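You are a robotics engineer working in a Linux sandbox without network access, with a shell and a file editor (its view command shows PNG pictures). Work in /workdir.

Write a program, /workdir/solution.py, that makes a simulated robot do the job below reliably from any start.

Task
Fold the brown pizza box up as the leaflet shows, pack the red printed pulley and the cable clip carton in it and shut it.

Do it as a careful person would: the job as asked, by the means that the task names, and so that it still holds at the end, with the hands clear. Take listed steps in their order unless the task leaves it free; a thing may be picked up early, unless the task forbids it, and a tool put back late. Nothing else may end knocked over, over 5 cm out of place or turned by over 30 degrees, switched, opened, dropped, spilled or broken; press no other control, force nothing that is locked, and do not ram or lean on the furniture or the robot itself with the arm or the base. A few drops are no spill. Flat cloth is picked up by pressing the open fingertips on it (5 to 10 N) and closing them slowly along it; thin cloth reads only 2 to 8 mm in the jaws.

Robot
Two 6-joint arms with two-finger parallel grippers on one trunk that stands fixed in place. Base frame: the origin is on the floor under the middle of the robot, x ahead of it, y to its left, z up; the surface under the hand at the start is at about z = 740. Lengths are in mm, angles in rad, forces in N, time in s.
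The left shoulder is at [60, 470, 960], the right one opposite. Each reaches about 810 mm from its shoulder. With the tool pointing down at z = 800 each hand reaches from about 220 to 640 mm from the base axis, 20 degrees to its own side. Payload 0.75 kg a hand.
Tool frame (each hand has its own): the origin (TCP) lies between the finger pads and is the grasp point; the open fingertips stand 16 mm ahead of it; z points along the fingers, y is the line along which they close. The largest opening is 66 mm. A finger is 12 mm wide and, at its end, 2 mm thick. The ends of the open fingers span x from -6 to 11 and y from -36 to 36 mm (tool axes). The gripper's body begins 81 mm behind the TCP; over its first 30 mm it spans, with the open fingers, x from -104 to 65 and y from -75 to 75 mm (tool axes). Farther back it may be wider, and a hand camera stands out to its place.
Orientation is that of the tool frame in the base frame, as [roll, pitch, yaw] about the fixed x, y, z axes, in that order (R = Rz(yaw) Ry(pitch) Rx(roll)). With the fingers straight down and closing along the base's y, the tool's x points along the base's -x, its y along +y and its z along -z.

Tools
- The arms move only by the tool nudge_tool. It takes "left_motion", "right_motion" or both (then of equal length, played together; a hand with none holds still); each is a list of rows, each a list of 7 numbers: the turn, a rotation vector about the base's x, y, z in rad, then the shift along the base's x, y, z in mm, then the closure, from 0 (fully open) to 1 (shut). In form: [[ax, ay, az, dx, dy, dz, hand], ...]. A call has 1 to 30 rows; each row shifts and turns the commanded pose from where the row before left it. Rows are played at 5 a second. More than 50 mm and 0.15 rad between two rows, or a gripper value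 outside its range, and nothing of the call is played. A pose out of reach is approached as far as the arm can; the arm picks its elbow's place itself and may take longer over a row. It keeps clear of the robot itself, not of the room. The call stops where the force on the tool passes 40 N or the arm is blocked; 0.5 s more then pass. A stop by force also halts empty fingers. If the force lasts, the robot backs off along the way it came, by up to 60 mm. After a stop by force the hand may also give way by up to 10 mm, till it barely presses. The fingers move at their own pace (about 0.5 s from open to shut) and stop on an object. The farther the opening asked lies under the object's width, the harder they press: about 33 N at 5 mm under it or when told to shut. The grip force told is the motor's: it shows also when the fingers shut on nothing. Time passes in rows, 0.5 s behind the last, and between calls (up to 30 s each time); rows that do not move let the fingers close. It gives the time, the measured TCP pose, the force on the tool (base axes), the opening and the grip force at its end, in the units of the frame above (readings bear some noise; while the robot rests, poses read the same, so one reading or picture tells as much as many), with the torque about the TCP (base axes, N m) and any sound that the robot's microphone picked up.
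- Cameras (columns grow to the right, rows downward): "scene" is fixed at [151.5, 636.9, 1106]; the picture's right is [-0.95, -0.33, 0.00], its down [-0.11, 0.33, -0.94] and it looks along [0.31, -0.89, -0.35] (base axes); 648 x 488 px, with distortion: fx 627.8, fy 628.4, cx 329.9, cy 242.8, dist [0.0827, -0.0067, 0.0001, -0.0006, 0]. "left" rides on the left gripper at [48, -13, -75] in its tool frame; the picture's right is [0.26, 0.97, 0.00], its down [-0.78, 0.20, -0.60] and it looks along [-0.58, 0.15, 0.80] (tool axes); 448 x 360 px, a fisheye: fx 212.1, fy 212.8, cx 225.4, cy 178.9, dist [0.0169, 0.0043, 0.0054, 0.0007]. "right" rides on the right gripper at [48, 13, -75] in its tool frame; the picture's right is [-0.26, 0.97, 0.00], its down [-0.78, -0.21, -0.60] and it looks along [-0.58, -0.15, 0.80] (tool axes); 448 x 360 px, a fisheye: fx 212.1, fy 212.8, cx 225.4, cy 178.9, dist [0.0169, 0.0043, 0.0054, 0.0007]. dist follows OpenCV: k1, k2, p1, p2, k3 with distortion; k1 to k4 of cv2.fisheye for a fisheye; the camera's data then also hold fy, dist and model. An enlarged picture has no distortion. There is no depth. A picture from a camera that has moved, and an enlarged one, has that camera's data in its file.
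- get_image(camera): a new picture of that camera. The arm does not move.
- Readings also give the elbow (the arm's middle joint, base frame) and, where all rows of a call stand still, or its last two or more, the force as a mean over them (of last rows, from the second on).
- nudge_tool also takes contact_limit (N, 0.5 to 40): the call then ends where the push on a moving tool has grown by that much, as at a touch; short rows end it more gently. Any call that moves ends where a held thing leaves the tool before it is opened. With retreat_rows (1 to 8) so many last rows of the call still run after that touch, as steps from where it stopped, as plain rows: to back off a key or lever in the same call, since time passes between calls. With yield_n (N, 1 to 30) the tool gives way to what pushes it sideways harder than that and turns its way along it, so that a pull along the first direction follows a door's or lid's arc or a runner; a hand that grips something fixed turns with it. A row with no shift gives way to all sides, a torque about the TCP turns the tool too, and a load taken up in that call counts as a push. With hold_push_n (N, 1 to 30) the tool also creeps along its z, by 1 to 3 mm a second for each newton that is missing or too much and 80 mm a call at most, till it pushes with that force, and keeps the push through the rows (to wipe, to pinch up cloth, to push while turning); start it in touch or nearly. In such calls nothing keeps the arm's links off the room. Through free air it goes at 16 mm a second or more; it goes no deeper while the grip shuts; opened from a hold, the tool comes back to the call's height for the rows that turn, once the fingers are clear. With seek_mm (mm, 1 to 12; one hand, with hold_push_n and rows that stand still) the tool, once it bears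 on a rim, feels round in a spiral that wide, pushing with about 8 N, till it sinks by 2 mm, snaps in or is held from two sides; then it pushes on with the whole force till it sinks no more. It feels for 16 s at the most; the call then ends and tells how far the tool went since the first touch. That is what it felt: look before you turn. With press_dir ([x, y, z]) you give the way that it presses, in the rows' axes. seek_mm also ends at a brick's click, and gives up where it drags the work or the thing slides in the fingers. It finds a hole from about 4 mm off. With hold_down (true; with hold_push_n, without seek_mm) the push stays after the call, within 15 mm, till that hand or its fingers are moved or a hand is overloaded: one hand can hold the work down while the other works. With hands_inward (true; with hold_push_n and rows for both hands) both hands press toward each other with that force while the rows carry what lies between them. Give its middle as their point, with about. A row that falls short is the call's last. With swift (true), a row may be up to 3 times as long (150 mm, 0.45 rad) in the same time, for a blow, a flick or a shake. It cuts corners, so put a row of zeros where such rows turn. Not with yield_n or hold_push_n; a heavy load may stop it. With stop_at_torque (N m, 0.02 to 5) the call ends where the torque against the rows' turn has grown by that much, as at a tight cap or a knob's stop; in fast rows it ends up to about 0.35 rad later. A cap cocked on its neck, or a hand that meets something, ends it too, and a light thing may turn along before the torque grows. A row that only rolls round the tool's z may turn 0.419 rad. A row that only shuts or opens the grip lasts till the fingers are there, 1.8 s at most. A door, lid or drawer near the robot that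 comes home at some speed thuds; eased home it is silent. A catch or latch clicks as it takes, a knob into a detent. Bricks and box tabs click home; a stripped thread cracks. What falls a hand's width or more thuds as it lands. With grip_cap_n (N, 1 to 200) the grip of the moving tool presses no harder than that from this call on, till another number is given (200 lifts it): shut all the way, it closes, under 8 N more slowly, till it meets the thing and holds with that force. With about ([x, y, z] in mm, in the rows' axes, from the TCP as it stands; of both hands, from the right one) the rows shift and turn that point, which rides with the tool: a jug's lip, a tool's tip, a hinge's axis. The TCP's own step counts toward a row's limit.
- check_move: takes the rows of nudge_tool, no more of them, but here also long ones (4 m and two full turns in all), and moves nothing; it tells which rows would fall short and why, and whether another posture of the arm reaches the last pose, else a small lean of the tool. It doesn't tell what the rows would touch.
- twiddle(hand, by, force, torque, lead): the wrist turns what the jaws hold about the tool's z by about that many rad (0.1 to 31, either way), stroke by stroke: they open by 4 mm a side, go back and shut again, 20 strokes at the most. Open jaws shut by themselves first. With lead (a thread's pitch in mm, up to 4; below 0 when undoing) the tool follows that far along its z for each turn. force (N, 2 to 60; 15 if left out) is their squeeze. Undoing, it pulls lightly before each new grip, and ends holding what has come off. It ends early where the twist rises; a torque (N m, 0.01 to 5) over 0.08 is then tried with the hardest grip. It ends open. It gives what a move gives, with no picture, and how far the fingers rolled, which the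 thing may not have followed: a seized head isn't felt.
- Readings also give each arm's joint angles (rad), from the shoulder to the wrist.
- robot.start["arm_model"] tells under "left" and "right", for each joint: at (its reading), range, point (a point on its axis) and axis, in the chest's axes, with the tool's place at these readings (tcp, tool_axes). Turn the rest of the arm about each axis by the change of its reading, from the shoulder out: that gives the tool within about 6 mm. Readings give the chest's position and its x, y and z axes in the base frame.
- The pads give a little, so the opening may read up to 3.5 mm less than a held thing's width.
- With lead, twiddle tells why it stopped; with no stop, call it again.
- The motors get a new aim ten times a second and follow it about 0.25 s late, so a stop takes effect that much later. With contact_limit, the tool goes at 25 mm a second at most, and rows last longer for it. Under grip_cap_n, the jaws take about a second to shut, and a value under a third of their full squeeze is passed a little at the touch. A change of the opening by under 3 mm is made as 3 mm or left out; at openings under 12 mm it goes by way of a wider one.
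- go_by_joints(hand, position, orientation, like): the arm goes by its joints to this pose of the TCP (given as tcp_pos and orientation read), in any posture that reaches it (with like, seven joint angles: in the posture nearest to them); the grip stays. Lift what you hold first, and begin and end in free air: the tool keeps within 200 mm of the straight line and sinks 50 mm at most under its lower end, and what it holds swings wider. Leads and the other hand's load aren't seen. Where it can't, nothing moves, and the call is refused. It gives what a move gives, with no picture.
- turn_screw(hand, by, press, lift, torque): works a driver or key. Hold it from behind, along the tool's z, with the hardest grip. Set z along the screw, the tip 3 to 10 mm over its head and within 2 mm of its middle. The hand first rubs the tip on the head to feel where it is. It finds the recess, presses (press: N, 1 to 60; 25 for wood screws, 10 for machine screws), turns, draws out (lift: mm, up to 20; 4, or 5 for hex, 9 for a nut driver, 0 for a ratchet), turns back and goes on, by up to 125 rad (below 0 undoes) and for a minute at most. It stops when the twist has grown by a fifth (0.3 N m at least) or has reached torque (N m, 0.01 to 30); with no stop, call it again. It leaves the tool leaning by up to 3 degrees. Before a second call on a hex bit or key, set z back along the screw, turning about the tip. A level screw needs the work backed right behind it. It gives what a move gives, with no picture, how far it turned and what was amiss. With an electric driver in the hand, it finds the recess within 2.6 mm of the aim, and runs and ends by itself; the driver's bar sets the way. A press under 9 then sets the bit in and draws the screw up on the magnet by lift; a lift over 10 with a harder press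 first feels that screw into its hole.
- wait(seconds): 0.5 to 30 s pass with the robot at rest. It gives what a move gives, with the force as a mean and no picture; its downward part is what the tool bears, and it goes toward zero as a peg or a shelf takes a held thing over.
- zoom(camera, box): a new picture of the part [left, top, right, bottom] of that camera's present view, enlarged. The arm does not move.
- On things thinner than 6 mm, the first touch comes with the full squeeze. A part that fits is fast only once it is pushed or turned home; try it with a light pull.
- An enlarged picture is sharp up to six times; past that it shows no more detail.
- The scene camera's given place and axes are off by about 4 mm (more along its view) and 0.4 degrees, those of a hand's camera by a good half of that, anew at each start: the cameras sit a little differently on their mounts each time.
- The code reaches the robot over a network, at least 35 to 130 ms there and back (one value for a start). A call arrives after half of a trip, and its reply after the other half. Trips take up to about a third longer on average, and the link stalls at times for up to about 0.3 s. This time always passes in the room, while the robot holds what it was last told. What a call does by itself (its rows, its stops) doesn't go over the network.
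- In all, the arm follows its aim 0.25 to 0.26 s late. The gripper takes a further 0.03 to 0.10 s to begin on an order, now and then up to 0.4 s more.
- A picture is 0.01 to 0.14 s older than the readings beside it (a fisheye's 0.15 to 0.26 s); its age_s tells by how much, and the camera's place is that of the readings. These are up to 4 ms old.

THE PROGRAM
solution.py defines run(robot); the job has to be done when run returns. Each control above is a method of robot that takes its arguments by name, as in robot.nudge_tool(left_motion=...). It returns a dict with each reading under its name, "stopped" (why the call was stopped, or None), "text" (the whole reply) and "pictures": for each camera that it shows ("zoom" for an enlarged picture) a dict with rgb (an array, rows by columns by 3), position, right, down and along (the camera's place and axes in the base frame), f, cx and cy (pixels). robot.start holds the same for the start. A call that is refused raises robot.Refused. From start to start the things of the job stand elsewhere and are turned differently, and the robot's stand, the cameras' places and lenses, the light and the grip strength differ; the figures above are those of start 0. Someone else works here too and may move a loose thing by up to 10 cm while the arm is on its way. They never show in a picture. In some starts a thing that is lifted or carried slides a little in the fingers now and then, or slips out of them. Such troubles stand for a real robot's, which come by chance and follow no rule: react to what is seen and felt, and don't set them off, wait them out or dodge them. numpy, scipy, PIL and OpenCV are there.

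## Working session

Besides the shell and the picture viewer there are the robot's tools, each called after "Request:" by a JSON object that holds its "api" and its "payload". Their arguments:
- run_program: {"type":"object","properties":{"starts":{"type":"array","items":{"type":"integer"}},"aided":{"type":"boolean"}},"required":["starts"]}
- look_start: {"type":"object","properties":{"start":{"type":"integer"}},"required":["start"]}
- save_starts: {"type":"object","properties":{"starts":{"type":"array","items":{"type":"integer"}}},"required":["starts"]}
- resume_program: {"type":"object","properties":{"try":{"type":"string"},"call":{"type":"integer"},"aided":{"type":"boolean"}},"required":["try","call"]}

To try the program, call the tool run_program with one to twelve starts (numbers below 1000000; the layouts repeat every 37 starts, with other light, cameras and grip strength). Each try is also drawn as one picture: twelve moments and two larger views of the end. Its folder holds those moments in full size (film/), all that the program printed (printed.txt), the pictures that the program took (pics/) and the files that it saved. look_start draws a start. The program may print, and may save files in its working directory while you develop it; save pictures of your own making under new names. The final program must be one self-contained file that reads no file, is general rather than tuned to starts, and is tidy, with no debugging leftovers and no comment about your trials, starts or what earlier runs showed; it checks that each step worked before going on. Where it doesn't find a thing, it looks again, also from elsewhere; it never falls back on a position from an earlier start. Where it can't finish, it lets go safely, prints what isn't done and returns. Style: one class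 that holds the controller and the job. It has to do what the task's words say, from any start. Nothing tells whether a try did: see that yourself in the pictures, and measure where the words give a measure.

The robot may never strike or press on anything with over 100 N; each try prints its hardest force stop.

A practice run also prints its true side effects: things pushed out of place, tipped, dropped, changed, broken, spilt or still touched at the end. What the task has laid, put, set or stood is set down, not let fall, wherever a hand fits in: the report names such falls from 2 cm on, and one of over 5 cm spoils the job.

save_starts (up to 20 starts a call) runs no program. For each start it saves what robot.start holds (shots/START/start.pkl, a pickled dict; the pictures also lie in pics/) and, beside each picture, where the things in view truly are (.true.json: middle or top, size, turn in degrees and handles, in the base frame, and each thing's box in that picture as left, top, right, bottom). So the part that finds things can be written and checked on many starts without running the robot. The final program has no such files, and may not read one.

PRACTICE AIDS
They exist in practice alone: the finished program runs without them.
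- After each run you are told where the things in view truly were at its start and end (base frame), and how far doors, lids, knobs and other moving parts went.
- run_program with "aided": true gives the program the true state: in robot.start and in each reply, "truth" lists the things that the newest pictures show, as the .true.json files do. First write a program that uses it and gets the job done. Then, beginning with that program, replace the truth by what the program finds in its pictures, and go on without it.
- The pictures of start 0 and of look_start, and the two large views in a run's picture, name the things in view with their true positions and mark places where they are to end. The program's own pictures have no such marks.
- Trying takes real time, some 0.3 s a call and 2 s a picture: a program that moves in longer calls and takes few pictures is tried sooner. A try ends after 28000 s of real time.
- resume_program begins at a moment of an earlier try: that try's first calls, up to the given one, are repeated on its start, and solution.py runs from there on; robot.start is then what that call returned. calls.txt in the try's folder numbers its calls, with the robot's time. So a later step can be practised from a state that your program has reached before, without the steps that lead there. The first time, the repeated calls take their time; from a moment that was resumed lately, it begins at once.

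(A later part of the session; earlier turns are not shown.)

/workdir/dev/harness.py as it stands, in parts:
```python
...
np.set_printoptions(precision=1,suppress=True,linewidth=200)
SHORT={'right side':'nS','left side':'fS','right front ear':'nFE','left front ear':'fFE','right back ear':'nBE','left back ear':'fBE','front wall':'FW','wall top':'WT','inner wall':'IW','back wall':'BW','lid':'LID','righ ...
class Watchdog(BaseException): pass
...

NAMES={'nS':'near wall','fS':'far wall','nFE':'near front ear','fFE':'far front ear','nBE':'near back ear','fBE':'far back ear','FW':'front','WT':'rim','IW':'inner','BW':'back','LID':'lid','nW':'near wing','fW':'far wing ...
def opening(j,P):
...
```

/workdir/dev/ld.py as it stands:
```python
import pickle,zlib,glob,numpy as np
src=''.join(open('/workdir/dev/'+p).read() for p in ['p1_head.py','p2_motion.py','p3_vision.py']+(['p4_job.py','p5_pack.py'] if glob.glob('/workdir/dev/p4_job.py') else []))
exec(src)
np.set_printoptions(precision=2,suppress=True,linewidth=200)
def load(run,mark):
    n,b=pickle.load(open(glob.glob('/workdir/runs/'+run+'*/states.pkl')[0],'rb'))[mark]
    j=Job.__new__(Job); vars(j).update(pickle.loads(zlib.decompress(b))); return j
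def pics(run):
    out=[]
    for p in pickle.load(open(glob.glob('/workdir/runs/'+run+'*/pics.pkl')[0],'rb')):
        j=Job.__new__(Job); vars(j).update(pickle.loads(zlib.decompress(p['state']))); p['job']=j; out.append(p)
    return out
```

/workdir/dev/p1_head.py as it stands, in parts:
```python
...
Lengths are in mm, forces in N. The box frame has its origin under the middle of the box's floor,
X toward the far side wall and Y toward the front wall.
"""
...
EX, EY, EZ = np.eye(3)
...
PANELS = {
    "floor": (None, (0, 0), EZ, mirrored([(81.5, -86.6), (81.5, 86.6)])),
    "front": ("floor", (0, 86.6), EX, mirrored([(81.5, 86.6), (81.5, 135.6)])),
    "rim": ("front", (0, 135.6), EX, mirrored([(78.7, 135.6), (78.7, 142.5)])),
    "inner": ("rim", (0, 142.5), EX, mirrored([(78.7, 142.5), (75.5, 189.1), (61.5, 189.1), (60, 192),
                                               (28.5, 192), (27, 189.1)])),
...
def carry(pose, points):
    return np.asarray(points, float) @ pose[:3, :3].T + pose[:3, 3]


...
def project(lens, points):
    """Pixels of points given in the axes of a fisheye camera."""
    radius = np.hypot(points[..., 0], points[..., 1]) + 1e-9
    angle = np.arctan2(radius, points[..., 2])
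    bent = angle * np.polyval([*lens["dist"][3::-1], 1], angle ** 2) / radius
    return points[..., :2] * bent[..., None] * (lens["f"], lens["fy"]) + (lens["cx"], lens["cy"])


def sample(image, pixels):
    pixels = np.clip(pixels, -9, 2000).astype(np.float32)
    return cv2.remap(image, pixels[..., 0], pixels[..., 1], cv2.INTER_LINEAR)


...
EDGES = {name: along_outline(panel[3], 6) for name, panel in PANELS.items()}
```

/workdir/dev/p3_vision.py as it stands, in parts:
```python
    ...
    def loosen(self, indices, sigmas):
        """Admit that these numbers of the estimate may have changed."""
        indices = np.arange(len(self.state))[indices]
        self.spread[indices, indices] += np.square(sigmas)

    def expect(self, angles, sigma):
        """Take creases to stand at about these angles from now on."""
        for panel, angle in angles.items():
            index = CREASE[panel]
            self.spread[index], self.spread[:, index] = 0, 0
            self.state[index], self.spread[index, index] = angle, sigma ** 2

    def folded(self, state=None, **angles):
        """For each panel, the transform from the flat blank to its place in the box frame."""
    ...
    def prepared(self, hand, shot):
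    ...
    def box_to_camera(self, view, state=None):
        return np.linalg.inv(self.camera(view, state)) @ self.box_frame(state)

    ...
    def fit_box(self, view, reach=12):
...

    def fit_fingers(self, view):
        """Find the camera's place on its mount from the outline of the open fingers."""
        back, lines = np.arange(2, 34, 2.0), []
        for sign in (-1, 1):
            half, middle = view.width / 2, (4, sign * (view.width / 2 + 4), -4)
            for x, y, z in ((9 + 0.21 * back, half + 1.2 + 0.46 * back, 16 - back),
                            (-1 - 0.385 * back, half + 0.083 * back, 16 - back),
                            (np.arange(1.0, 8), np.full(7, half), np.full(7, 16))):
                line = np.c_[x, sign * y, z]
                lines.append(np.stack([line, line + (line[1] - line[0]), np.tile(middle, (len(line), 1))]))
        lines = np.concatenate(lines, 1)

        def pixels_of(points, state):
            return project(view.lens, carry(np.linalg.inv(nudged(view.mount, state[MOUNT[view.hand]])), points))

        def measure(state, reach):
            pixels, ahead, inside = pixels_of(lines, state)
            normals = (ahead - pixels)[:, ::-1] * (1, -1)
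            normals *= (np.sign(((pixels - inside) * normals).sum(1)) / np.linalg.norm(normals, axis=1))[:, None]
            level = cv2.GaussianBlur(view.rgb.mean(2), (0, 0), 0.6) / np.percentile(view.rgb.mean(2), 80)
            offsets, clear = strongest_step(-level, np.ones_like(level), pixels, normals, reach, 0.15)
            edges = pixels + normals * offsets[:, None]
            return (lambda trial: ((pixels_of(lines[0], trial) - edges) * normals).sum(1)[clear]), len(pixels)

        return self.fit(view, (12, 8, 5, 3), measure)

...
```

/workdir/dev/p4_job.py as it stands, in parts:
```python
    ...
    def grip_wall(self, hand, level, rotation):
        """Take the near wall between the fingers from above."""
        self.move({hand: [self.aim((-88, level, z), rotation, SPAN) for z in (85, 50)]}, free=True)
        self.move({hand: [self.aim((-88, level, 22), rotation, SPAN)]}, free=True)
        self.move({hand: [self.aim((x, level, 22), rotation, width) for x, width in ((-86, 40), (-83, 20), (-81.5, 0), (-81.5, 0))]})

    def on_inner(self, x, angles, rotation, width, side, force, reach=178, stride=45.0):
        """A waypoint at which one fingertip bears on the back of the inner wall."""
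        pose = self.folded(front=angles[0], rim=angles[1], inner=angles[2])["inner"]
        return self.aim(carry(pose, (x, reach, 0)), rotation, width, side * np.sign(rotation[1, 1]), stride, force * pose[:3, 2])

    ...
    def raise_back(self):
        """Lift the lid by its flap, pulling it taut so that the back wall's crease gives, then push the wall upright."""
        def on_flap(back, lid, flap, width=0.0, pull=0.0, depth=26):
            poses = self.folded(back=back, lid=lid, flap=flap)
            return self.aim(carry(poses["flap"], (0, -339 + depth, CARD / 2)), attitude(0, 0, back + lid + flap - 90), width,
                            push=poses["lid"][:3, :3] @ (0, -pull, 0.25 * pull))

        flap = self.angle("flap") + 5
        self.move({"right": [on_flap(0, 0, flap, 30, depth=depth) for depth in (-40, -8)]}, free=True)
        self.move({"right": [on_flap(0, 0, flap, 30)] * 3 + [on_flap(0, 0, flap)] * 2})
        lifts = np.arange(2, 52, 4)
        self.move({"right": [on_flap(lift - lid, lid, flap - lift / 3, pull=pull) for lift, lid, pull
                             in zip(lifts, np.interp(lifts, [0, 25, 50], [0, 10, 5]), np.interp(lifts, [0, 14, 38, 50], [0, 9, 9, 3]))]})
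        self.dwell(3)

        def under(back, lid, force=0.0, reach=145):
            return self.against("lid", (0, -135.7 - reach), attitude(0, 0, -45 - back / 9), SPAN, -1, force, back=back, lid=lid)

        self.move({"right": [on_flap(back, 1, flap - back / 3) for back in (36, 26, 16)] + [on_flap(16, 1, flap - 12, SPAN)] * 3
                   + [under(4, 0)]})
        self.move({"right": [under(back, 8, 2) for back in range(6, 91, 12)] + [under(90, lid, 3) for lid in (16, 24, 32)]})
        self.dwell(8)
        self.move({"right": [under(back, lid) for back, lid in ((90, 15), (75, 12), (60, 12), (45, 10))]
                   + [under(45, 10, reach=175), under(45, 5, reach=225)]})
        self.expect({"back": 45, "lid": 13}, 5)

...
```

View /tmp/m.png

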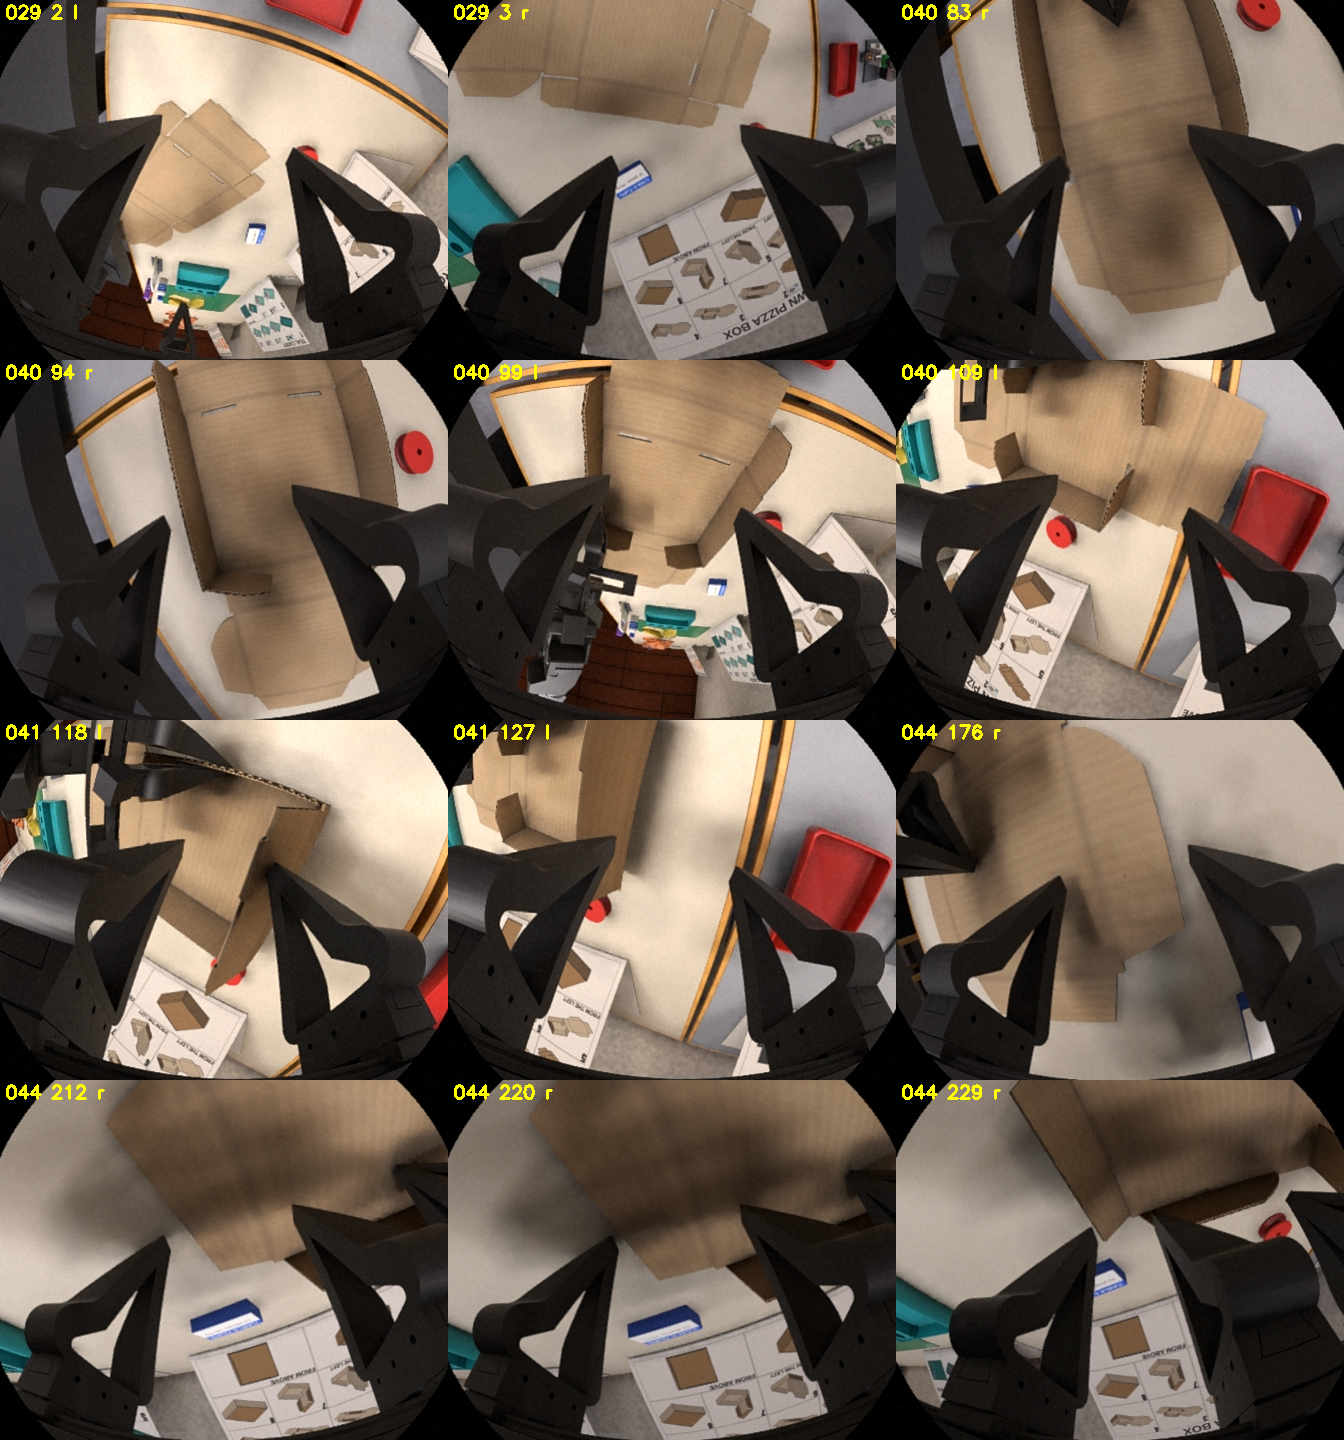

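```bash
cd /workdir/dev; python - <<'EOF'
s=open('p3_vision.py').read()
s=s.replace('''    def fit_fingers(self''','''    def gauge(self, view, panel, angles):
        """Of these angles, the one at which a panel's free edges lie on the picture's edges, and how well they do."""
        _, crease, axis, _ = PANELS[panel]
        edges = EDGES[panel][np.abs((EDGES[panel][:, 0, :2] - crease) @ np.cross(EZ, axis)[:2]) > 8]
        to_camera, scores = self.box_to_camera(view), []
        for angle in angles:
            pose = to_camera @ self.folded(**{panel: angle})[panel]
            pixels, ahead = (project(view.lens, carry(pose, points)) for points in (edges[:, 0], edges[:, 0] + edges[:, 1]))
            normals = (ahead - pixels)[:, ::-1] * (1, -1)
            lengths = np.linalg.norm(normals, axis=1)
            line = pixels[:, None] + (normals / (lengths[:, None] + 1e-9))[:, None] * np.arange(-4, 4.1)[:, None]
            light, brown = sample(view.light, line), sample(view.brown, line)
            step = np.maximum(np.abs(light[:, 3:] - light[:, :-3]) / 0.25, np.abs(brown[:, 3:] - brown[:, :-3]) / 0.2)
            clear = np.clip(step * (1 - (np.arange(6) - 2.5) ** 2 / 25), 0, 1).max(1)
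            scores.append(np.sum((clear - 0.45) * np.minimum(lengths, 1.5) * (sample(view.usable, line).min(1) > 0.99)))
        scores = np.array(scores) / len(edges)
        best = scores.argmax()
        near = (np.abs(angles - angles[best]) < 10) * np.clip(scores - 0.8 * scores[best], 0, None) + 1e-9 * (angles == angles[best])
        return np.average(angles, weights=near), scores[best]

    def fit_fingers(self''')
open('p3_vision.py','w').write(s)
EOF
cat > t11.py <<'EOF'
from ld import *
import sys
SHORT={'right side':'near wall','left side':'far wall','right front ear':'near front ear','left front ear':'far front ear','right back ear':'near back ear','left back ear':'far back ear','front wall':'front','wall top':'rim','inner wall':'inner','back wall':'back','lid':'lid','right lid wing':'near wing','left lid wing':'far wing','lid flap':'flap'}
AB=lambda n:''.join(w[0] for w in n.split()) if ' ' in n and 'wing' not in n else n.replace(' ','')[:2] if ' ' not in n else n[0]+'G'
for run in sys.argv[1:]:
    ps=pics(run)
    for k,p in enumerate(ps):
        j=p['job']; v=j.prepared(p['cam'],p['pic'])
        T={SHORT[t['name'][16:]]:t['now'] for t in p['truth'] or [] if t['name'][16:] in SHORT}
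        j.expect(T,1.5); j.loosen(slice(0,3),(3,3,1)); sh=j.fit_box(v,12)
        s='%s %d%s %.2f:'%(run,p['n'],p['cam'][0],sh)
        for name,a in T.items():
            if name in('rim','front','back'): continue
            if a<1 and 'ear' not in name: continue
            g,q=j.gauge(v,name,np.arange(-6,150,2.))
            s+=' %s %.0f>%.0f(%.2f)%s'%(AB(name),a,g,q,'!' if abs(a-g)>8 else '')
        print(s.replace('(0.','(.'))
EOF
python t11.py 039 040 041 044 047 051
```

```text
039 28l 0.93: ffe 0>2(.41) nw 0>146(.05)! nfe 0>-6(.00) nbe 0>-6(.00) fbe 0>2(.19)
039 38l 0.96: fw 2>4(.18) ffe 0>3(.28) nw 0>2(.02) nfe 0>-6(.00) nbe 0>-6(.00) fbe 0>4(.18)
039 55l 0.99: nw 0>7(.21) fw 81>58(.06)! nfe 0>16(.17)! ffe -1>86(.06)! fbe -1>-6(.00) nbe 0>4(.23)
039 65l 0.99: nw 11>12(.23) nfe 0>1(.28) fw 81>95(.03)! ffe -1>148(.11)! fbe -1>-6(.00) nbe 0>4(.15)
039 75l 0.99: fw 81>115(.16)! nw 85>110(.19)! ffe -1>-1(.54) nfe -4>0(.19) fbe -1>-6(.00) nbe -4>80(.06)!
039 84l 0.95: nbe -4>-2(.22) nfe 3>5(.29) nw 84>106(.38)! ffe 26>25(.57) fbe -1>0(.24) in 1>11(.05)! fw 81>119(.27)! nG 0>6(.17)
039 90r 0.95: nw 84>84(.31) fw 81>115(.21)! nbe -4>-1(.49) ffe 26>-6(.00)! nfe 3>-6(.00)! in 1>-6(.00) fbe -1>-1(.36) nG 0>6(.41)
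039 99l 0.91: nbe 74>77(.28) fbe 72>71(.33) nw 75>-6(.00)! ffe 26>25(.43) fw 74>121(.09)! in 1>9(.32)! nfe 3>6(.24)
039 100r 0.89: nbe 74>74(.41) fbe 72>71(.17) nw 75>114(.34)! ffe 26>37(.12)! fw 74>71(.30) in 1>106(.07)! nfe 3>5(.39)
040 83r 1.00: fw 81>111(.21)! nw 85>83(.29) nbe -4>2(.18) ffe -1>-6(.00) nfe -4>-6(.00) fbe -1>-3(.32) nG 0>3(.22)
040 94r 0.96: nw 81>78(.44) nbe 78>78(.26) ffe -1>5(.07) nfe -4>-2(.37) fbe 79>50(.00)! fw 75>118(.30)!
040 99l 0.94: nw 90>109(.10)! nbe 78>138(.01)! nfe -4>-3(.47) ffe -1>-1(.46) fbe 79>80(.30) fw 75>116(.17)! nG 0>-6(.00)
040 109l 0.95: nw 90>106(.03)! nbe 78>72(.08) nfe 80>78(.38) ffe 82>82(.37) fbe 79>74(.35) fw 76>72(.20) nG 0>146(.02)!
041 118l 0.90: nw 89>87(.19) in 6>8(.48) nbe 78>88(.05)! nfe 90>81(.19)! ffe 90>83(.23) fbe 79>-6(.00)! fw 76>44(.23)! nG 0>5(.05)
041 127l 0.97: nw 90>-6(.00)! nbe 78>82(.04) in 2>147(.31)! nfe 87>-6(.00)! ffe 82>65(.05)! fbe 79>80(.35) fw 81>84(.08) nG 0>-6(.00)
044 167r 1.00: nG 0>3(.20) nbe 78>66(.00)! fbe 79>0(.03)! nw 89>-6(.00)! fw 89>-6(.00)! in 96>-6(.00)! nfe 90>-6(.00)!
044 176r 0.98: fG 5>6(.64) nG 0>3(.19) nbe 78>69(.03)! fbe 79>0(.03)! nw 89>-6(.00)! fw 89>-6(.00)! in 96>-6(.00)! nfe 90>-6(.00)!
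044 193r 1.00: nG 0>3(.73) fG 102>-6(.00)! fbe 79>-6(.00)! nbe 78>-6(.00)! fw 89>-6(.00)! nw 89>-6(.00)! in 96>-6(.00)! ffe 90>-6(.00)!
044 201r 0.97: nG 4>8(.55) fG 102>-6(.00)! fbe 79>-6(.00)! nbe 78>-6(.00)! fw 89>-6(.00)! nw 89>-6(.00)! in 96>-6(.00)! ffe 90>-6(.00)!
044 212r 0.91: fG 102>90(.09)! nG 103>-6(.00)! fbe 79>-6(.00)! nbe 78>-6(.00)! fw 89>-6(.00)! nw 89>-6(.00)! in 96>-6(.00)! ffe 90>-6(.00)!
044 220r 1.00: fl 4>6(.59) fG 102>88(.13)! nG 103>-6(.00)! fbe 79>-6(.00)! nbe 78>-6(.00)! fw 89>-6(.00)! nw 89>-6(.00)! in 96>-6(.00)! ffe 90>-6(.00)!
044 229r 1.00: fl 52>52(.58) fG 102>94(.10)! nG 103>-6(.00)! fbe 79>-4(.11)! nbe 78>-6(.00)! fw 89>89(.04) nw 89>-6(.00)! in 96>-6(.00)! ffe 90>-6(.00)!
047 236r 0.96: in 96>-6(.00)! ffe 90>-6(.00)! nfe 90>-6(.00)! fw 89>85(.05) nw 89>84(.16) fG 102>97(.40) fbe 79>80(.38) fl 52>43(.48)! nbe 78>81(.31)
047 246r 0.78: in 96>-4(.02)! fl 52>53(.16) nfe 90>47(.05)! fw 89>78(.13)! nw 89>-6(.00)! fbe 93>93(.31) nbe 94>86(.28) fG 102>96(.19)
047 249r 0.49: fl 54>102(.26)! in 96>-5(.04)! nfe 90>44(.08)! fw 89>72(.11)! nw 89>98(.07)! li 15>26(.15)! fG 102>40(.03)! nG 102>86(.11)! fbe 93>97(.38) nbe 94>89(.42)
047 251r 0.92: fl 53>56(.49) in 96>148(.03)! nfe 90>65(.09)! fw 89>83(.12) nw 89>84(.16) li 30>42(.17)! fbe 93>100(.04) fG 102>91(.04)! nbe 94>95(.04) nG 102>98(.14)
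047 253r 0.45: fl 52>76(.36)! in 96>-5(.08)! li 8>14(.12) nfe 90>84(.11) fw 89>69(.07)! fG 102>-2(.04)! nw 89>96(.01) nG 102>7(.03)! fbe 93>100(.40) nbe 94>89(.40)
047 255r 0.88: fl 52>53(.48) in 96>10(.01)! nfe 90>69(.11)! fw 89>83(.14) li 23>128(.16)! nw 89>85(.13) fG 102>95(.16) nG 102>102(.05) fbe 93>103(.07)! nbe 94>103(.08)!
047 257r 0.98: fl 52>50(.67) in 96>114(.18)! nw 89>114(.01)! li 27>26(.44) fG 102>26(.23)! nG 102>68(.42)! fbe 93>74(.18)! nbe 94>72(.08)!
047 259r 0.91: fl 52>51(.58) in 96>61(.13)! li 34>33(.35) nw 89>117(.14)! nG 102>74(.53)! fG 102>31(.26)! fbe 93>121(.09)! nbe 94>81(.15)!
047 263r 0.98: fl 49>51(.64) in 96>148(-0.11)! nw 89>54(.18)! fbe 93>116(.05)! nbe 94>2(.14)! li 15>14(.33) fG 102>24(.16)! nG 102>55(.11)!
047 264l 0.93: fl 49>-6(.00)! in 96>108(.41)! nfe 90>97(.40) fw 89>81(.01) nw 89>105(.13)! fbe 93>94(.42) nbe 94>94(.45) li 15>16(.13)
051 247r 0.84: in 96>-6(.03)! ffe 90>-6(.01)! nfe 90>67(.06)! fw 89>82(.13) nw 89>102(.02)! fl 52>52(.29) fbe 93>98(.34) nbe 94>90(.37)
051 257r 0.83: fl 51>50(.57) in 96>-4(.16)! fw 89>76(-0.04)! nw 89>79(.16)! fbe 93>78(.06)! nbe 94>1(.17)! li 17>16(.25) fG 102>6(.15)!
051 258l 0.95: fl 51>-6(.00)! in 96>108(.41)! nfe 90>97(.39) fw 89>81(.01) nw 89>106(.15)! fbe 93>94(.42) nbe 94>96(.45) li 17>18(.13)
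```

```bash
cd /workdir; W=215 ./lk 041 . | sed -E 's/ (nBE|fBE|BW|LID|nW|fW|FL)=[-0-9.]+//g; s/box\[([0-9]* -?[0-9]*) 74[12]\]/b[\1]/'; W=215 ./lk 042 . | sed -E 's/ (nBE|fBE|BW|LID|nW|fW|FL)=[-0-9.]+//g; s/box\[([0-9]* -?[0-9]*) 74[12]\]/b[\1]/'; W=200 ./lk 029 . | head -26 | cut -c1-190
```

```text
041_start10
#110 238s R tip[-67.7 -55.5 47.3] lag[5 -0.7 -2.6] F[2.2 5.3 -3.4] w2 box[390 1 757] -10 t7 nS=82.4 fS=75.6 nFE=79.8 fFE=81.9 WT=0.5
#111 239s L tip[-44.7 188 31.4] lag[-0.9 1.4 3.5] F[1.1 0.1 2.9] w44 R tip[-76.2 -1.1 47.4] lag[5.1 -1 -2.5] F[3.5 6.4 -3.7] w2 box[389 1 757] -10 t7 nS=82.3 fS=75.6 nFE=79.8 fFE=81.9 WT=0.5
#112 240s L tip[-45.1 183.4 19.6] lag[-1.2 -0.2 -0.4] F[-1.7 1.3 1.7] w44 box[389 1 757] -10 t7 nS=82.3 fS=75.6 nFE=79.8 fFE=81.9 WT=0.5
#113 241s L tip[-43.9 183.5 13.1] lag[0 -0 1.1] F[-6.7 4.3 12.8] w44 box[389 1 757] -10 t7 nS=82.2 fS=75.6 nFE=79.8 fFE=81.9 FW=-1.1
#114 242s L tip[-43.9 183.4 13.2] lag[0 -0.1 0.1] F[-6.3 2.5 7.1] w44 box[389 0 757] -10 t7 nS=82.2 fS=75.6 nFE=79.7 fFE=81.9 FW=-1.1
#115 244s L tip[-43.4 160.6 14.2] lag[0.5 -1 -0.1] F[-2.1 1.5 2.7] w44 box[389 0 757] -10 t7 nS=82.1 fS=75.6 nFE=79.7 fFE=81.9 FW=-1.2
#116 246s R tip[-77.9 -1.8 22.3] lag[3.5 -1.7 0.4] F[0.3 -1.8 18] w2 b[388 0] -10 nS=89.6 fS=75.6 nFE=79.7 fFE=81.9 FW=6.0 WT=3.0 IW=2.5
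#117 252s L tip[-46.2 59.6 104.5] lag[-2.1 -4.4 -1.1] F[-3.5 4.1 0.6] w44 b[388 0] -10 nS=89.4 fS=75.6 nFE=89.6 fFE=90.4 FW=89.8 WT=7.2 IW=6.3
#118 pic left b[388 0] -10 nS=89.4 fS=75.6 nFE=89.6 fFE=90.5 FW=89.9 WT=7.2 IW=6.3
 fit left 0.9 [393.3 -2.9 -9.3]
== mark front call 118
#119 254s L tip[-45.6 47.4 92] lag[-1.8 -6.8 -0.9] F[-1.8 4.1 4.9] w24 b[388 0] -10 nS=89.4 fS=76.9 nFE=90.6 fFE=96.4 FW=90.6 WT=31.8 IW=13.9
#120 255s L tip[-45.4 40.2 83.9] lag[-1.5 -5.5 -2] F[-0.9 4.2 4.5] w24 b[388 0] -10 nS=89.4 fS=78.5 nFE=90.5 fFE=99.9 FW=90.6 WT=45.7 IW=13.9
#121 257s L tip[-45.3 35.9 74.8] lag[-1.2 -4 -3.2] F[-3 3.8 4.9] w24 b[388 0] -10 nS=89.4 fS=81.6 nFE=90.1 fFE=102.5 FW=90.5 WT=58.7 IW=13.8
#122 258s L tip[-44.7 32.6 65.7] lag[-0.7 -3 -2.1] F[-2.2 2.1 5.2] w24 b[388 0] -10 nS=89.4 fS=85.6 nFE=90.1 fFE=103.3 FW=90.6 WT=72.2 IW=13.1
#123 259s L tip[-44.4 32.4 54.6] lag[-0.4 -1.7 -2.2] F[-3.8 3.4 5.1] w24 b[388 0] -10 nS=89.5 fS=89.9 nFE=90.1 fFE=99.4 FW=90.5 WT=87.1 IW=12.7
#124 263s L tip[-44.2 32.3 54.2] lag[-0.2 -1.9 -2.6] F[-2.8 2.2 5.1] w24 R tip[-76.8 1.3 22.2] lag[3.3 -1.4 0.2] F[0.8 -0.1 18.4] w2 b[388 0] -10 nS=89.5 fS=90.3 nFE=90.1 fFE=99.3 FW=90.5 WT=
== mark rim call 124
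#125 264s L tip[-40.4 138.7 117] lag[3.6 -1.2 0.5] F[3.4 -2.3 -2.1] w24 b[388 0] -10 nS=89.5 fS=81.3 nFE=86.9 fFE=82.0 FW=51.5 WT=49.0 IW=1.5
#126 265s L tip[2.6 178.6 99.9] lag[2.5 0.4 0.2] F[-4 1 0.1] w60 b[388 0] -10 nS=89.5 fS=81.3 nFE=86.9 fFE=82.0 FW=51.5 WT=49.0 IW=1.5
#127 pic left b[388 0] -10 nS=89.5 fS=81.3 nFE=86.9 fFE=82.0 FW=51.5 WT=49.0 IW=1.5
 fit left 0.96 [394 -0.9 -9.6]
== mark rimrest call 127
#128 266s L tip[-1.8 150.9 66.4] lag[-1.8 -2.6 1.4] F[-3.8 1.8 0.8] w60 b[388 0] -10 nS=89.5 fS=81.3 nFE=86.9 fFE=82.0 FW=51.5 WT=49.0 IW=1.5
#129 268s L tip[0.2 115.9 67.9] lag[0.2 0.2 -3.2] F[-4 4 0.9] w60 b[388 0] -10 nS=89.5 fS=80.1 nFE=88.2 fFE=84.7 FW=69.3 WT=55.5 IW=1.5
#130 270s L tip[0.2 93.9 61.8] lag[0.1 -1.2 -3.3] F[-3.8 4.1 4.3] w60 b[388 0] -10 nS=89.5 fS=80.8 nFE=89.2 fFE=95.7 FW=83.8 WT=67.4 IW=4.0
#131 271s L tip[-0 84.8 53.3] lag[-0.1 0.6 -4.3] F[-4.6 4.6 4.4] w60 b[388 0] -10 nS=89.5 fS=86.9 nFE=90.0 fFE=105.3 FW=90.5 WT=79.4 IW=6.7
#132 272s L tip[1.5 79.7 42.9] lag[1.5 3.5 -5.6] F[-5.3 4.4 5.7] w60 b[388 0] -10 nS=89.8 fS=90.2 nFE=90.0 fFE=93.7 FW=90.5 WT=95.7 IW=11.6
== mark flat call 132
#133 273s L tip[1.6 75.6 33.8] lag[1.6 6.4 -7.7] F[-5.5 2.8 6] w44 b[388 1] -10 nS=90.0 fS=90.1 nFE=89.5 fFE=89.5 FW=87.9 WT=97.1 IW=31.7
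#134 274s L tip[1.3 77.9 26.2] lag[1.2 7.6 -9.9] F[2.2 -2.9 5.1] w42 b[388 1] -10 nS=90.0 fS=90.1 nFE=89.5 fFE=89.5 FW=88.3 WT=97.4 IW=45.5
#135 275s L tip[1.3 80 21.9] lag[1.3 7.3 -6.8] F[-0.1 -3.3 4.5] w38 b[388 1] -10 nS=90.0 fS=90.1 nFE=89.5 fFE=89.5 FW=88.6 WT=97.6 IW=54.7
#136 276s L tip[1.8 79.4 17] lag[1.7 3.6 -5.7] F[1.2 -5.4 6.5] w31 b[388 1] -10 nS=90.0 fS=90.1 nFE=89.5 fFE=89.5 FW=88.8 WT=97.3 IW=61.6
#137 277s L tip[1.1 77.3 15.6] lag[0.9 -2.2 -3] F[5.1 -10.1 4.9] w24 b[388 2] -9 nS=89.9 fS=90.1 nFE=89.5 fFE=89.5 FW=88.7 WT=96.5 IW=62.7
#138 279s L tip[0.1 79.6 16.5] lag[-0.1 -3.2 -0.3] F[3.1 -9 1.5] w19 b[388 3] -9 nS=89.5 fS=89.1 nFE=89.5 fFE=89.5 FW=88.7 WT=83.8 IW=81.4
#139 280s L tip[0.8 83.7 17.8] lag[0.6 0.5 -0.2] F[1.1 -0.4 -3.2] w8 b[388 3] -9 nS=89.4 fS=88.4 nFE=89.6 fFE=89.6 FW=89.9 WT=71.2 IW=109.0
== mark pinched call 139
09:20:17
042_start10
#140 282s L tip[0.7 83.8 17.9] lag[0.5 0.6 -0.1] F[-0.1 -0.4 -3] w8 b[388 3] -9 nS=89.4 fS=88.4 nFE=89.6 fFE=89.6 FW=89.9 WT=71.2 IW=109.0
#141 283s L tip[1 83.6 17.5] lag[0.8 0.4 5.5] F[-4.8 4 22.2] w8 b[388 3] -9 nS=89.4 fS=88.4 nFE=89.6 fFE=89.6 FW=90.0 WT=72.1 IW=108.1
#142 284s L tip[0.4 84.3 4.7] lag[0.3 1.2 -4.3] F[0.2 -2.2 16.8] w9 b[388 3] -9 nS=89.2 fS=88.9 nFE=89.6 fFE=89.6 FW=89.6 WT=82.8 IW=97.7 !! heard: click, click
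#143 291s L tip[0.4 84.2 4.7] lag[0.3 1.1 -4.3] F[-1.7 0.9 15.9] w9 R tip[-77.6 0 21.9] lag[2.9 -0.2 -0.1] F[1 -0.4 17.4] w2 b[388 3] -9 nS=89.2 fS=88.9 nFE=89.6 fFE=89.6 FW=89.6 WT=82.8 IW=9
== mark pressed call 143
#144 292s L tip[-0.5 86.2 5] lag[-0.5 2.9 -7] F[0.8 -0.7 -3.1] w14 b[388 3] -9 nS=89.2 fS=88.9 nFE=89.6 fFE=89.6 FW=89.6 WT=82.8 IW=97.6
#145 293s L tip[-1.3 87.2 5.4] lag[-1.3 3.8 -6.6] F[0.2 0.1 -1.6] w30 b[388 3] -9 nS=89.2 fS=88.9 nFE=89.6 fFE=89.6 FW=89.5 WT=82.5 IW=96.6
#146 294s L tip[2 84.9 62.4] lag[2 1.6 -7.6] F[-0.5 -0.4 -2.8] w30 b[388 3] -9 nS=89.2 fS=88.9 nFE=89.6 fFE=89.6 FW=89.5 WT=82.5 IW=96.6
#147 pic left b[388 3] -9 nS=89.2 fS=88.9 nFE=89.6 fFE=89.6 FW=89.5 WT=82.5 IW=96.6
09:20:17
029_start10
#1 3s L tip[380 170.6 228.4] lag[0.6 0.6 -1.6] F[4.3 -4.4 0.6] w66 R tip[380.5 -153.1 227.6] lag[0.5 -3.1 -2.4] F[0.5 0 1.2] w66 box[323 -103 741] -32 
#2 pic left box[323 -103 741] -32 
#3 pic right box[323 -103 741] -32 
 fit right 1.0 [332 -106.3 -30.8] dq [1 -1 -4 -25 -45 -7.]
#4 8s L tip[-40.3 95.8 16.2] lag[-6.9 -4.2 0.2] F[0.1 -0.2 1.5] w0 R tip[53.8 -131.5 19.4] lag[-1.4 -1.3 3.5] F[1.2 0.8 2.1] w0 box[323 -103 741] -32 
#5 9s L tip[-38.4 96.9 5.9] lag[-5.1 -3 2] F[-10.1 3.9 14.8] w0 box[323 -104 742] -32 
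#6 10s L tip[-38.4 96.9 6.2] lag[-0 0 0.3] F[-1.3 -0.1 1.8] w0 box[323 -104 742] -32 
#7 11s R tip[52.7 -131.4 6] lag[-2.3 -1.2 2] F[-3.4 -9 21.3] w0 box[324 -104 742] -32 LID=0.8
#8 12s R tip[52.6 -131.2 6] lag[-0.2 0.3 0.1] F[-3.5 -5.3 12.6] w0 box[324 -103 742] -32 LID=0.8
#9 16s L tip[-113.1 246 47.9] lag[-0.2 6.1 2] F[0 0.9 -3.4] w0 R tip[64.6 70.7 34.4] lag[-4.5 -1.7 -11.6] F[0.1 0.3 -4] w0 box[387 52 742] -11 nBE=0.5 WT=0.5
#10 17s L tip[1.5 93.8 139.7] lag[1.6 3.7 -0.3] F[-1.1 1.6 -1.3] w66 R tip[-1.4 -126.8 134] lag[-1 3.4 -5.9] F[4 4.8 -1.3] w66 box[387 52 742] -11 nBE=0.5 WT=0.5
#11 pic left box[387 52 742] -11 nBE=0.5 WT=0.5
 fit left 0.96 [393.1 50.9 -9.6] dq [2 0 -1 5 -18 0.]
#12 pic right box[387 52 742] -11 nBE=0.5 WT=0.5
 fit right 1.0 [394.1 49.7 -9.4] dq [4 2 -6 -25 -43 -9.]
#13 20s L tip[-56.2 101.5 19.4] lag[-1.3 1.5 3.4] F[1.2 -0.8 2.3] w0 R tip[-24 -132.4 16.3] lag[-1.2 -2.3 0.3] F[1.1 1.1 2.1] w0 box[387 52 742] -11 nBE=0.5 WT=0.5
#14 20s L tip[-58.7 101.8 4.2] lag[-3.6 1.7 0.3] F[-4.2 3.4 11.6] w0 box[387 52 742] -11 nBE=0.5 WT=0.5
#15 22s L tip[-58.8 101.7 4.3] lag[0 -0 0.1] F[-2.9 3 9.5] w0 box[387 52 742] -11 nBE=0.5 WT=0.5
#16 22s R tip[-24.2 -132.2 5.8] lag[-1.3 -2.2 1.8] F[-3.8 -8.8 18.8] w0 box[387 53 742] -11 nBE=0.5 WT=0.5
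#17 24s R tip[-24.2 -132.2 5.7] lag[-0 0 -0.1] F[-3.5 -4.8 18.1] w0 box[387 53 742] -11 nBE=0.5 WT=0.5
#18 25s L tip[-71.9 101.8 45] lag[1.1 0.3 0.8] F[-0 0.9 -3.4] w0 R tip[-21.9 -129.8 42.5] lag[-0.9 -0.4 -3.3] F[0.1 -0.5 -3.8] w0 box[384 55 742] -9 nBE=0.5 WT=0.5
#19 26s L tip[2.1 90.3 139.6] lag[2.1 0.3 -0.4] F[-4.7 3 0.1] w66 R tip[0.4 -128.7 137] lag[0.5 1.3 -3] F[0.3 0.4 -3.1] w66 box[384 55 742] -9 nBE=0.5 WT=0.5
#20 pic left box[384 55 742] -9 nBE=0.5 WT=0.5
 fit left 0.98 [390.9 52.6 -7.8] dq [3 1 -3 5 -19 4.]
#21 pic right box[384 55 742] -9 nBE=0.5 WT=0.5
```

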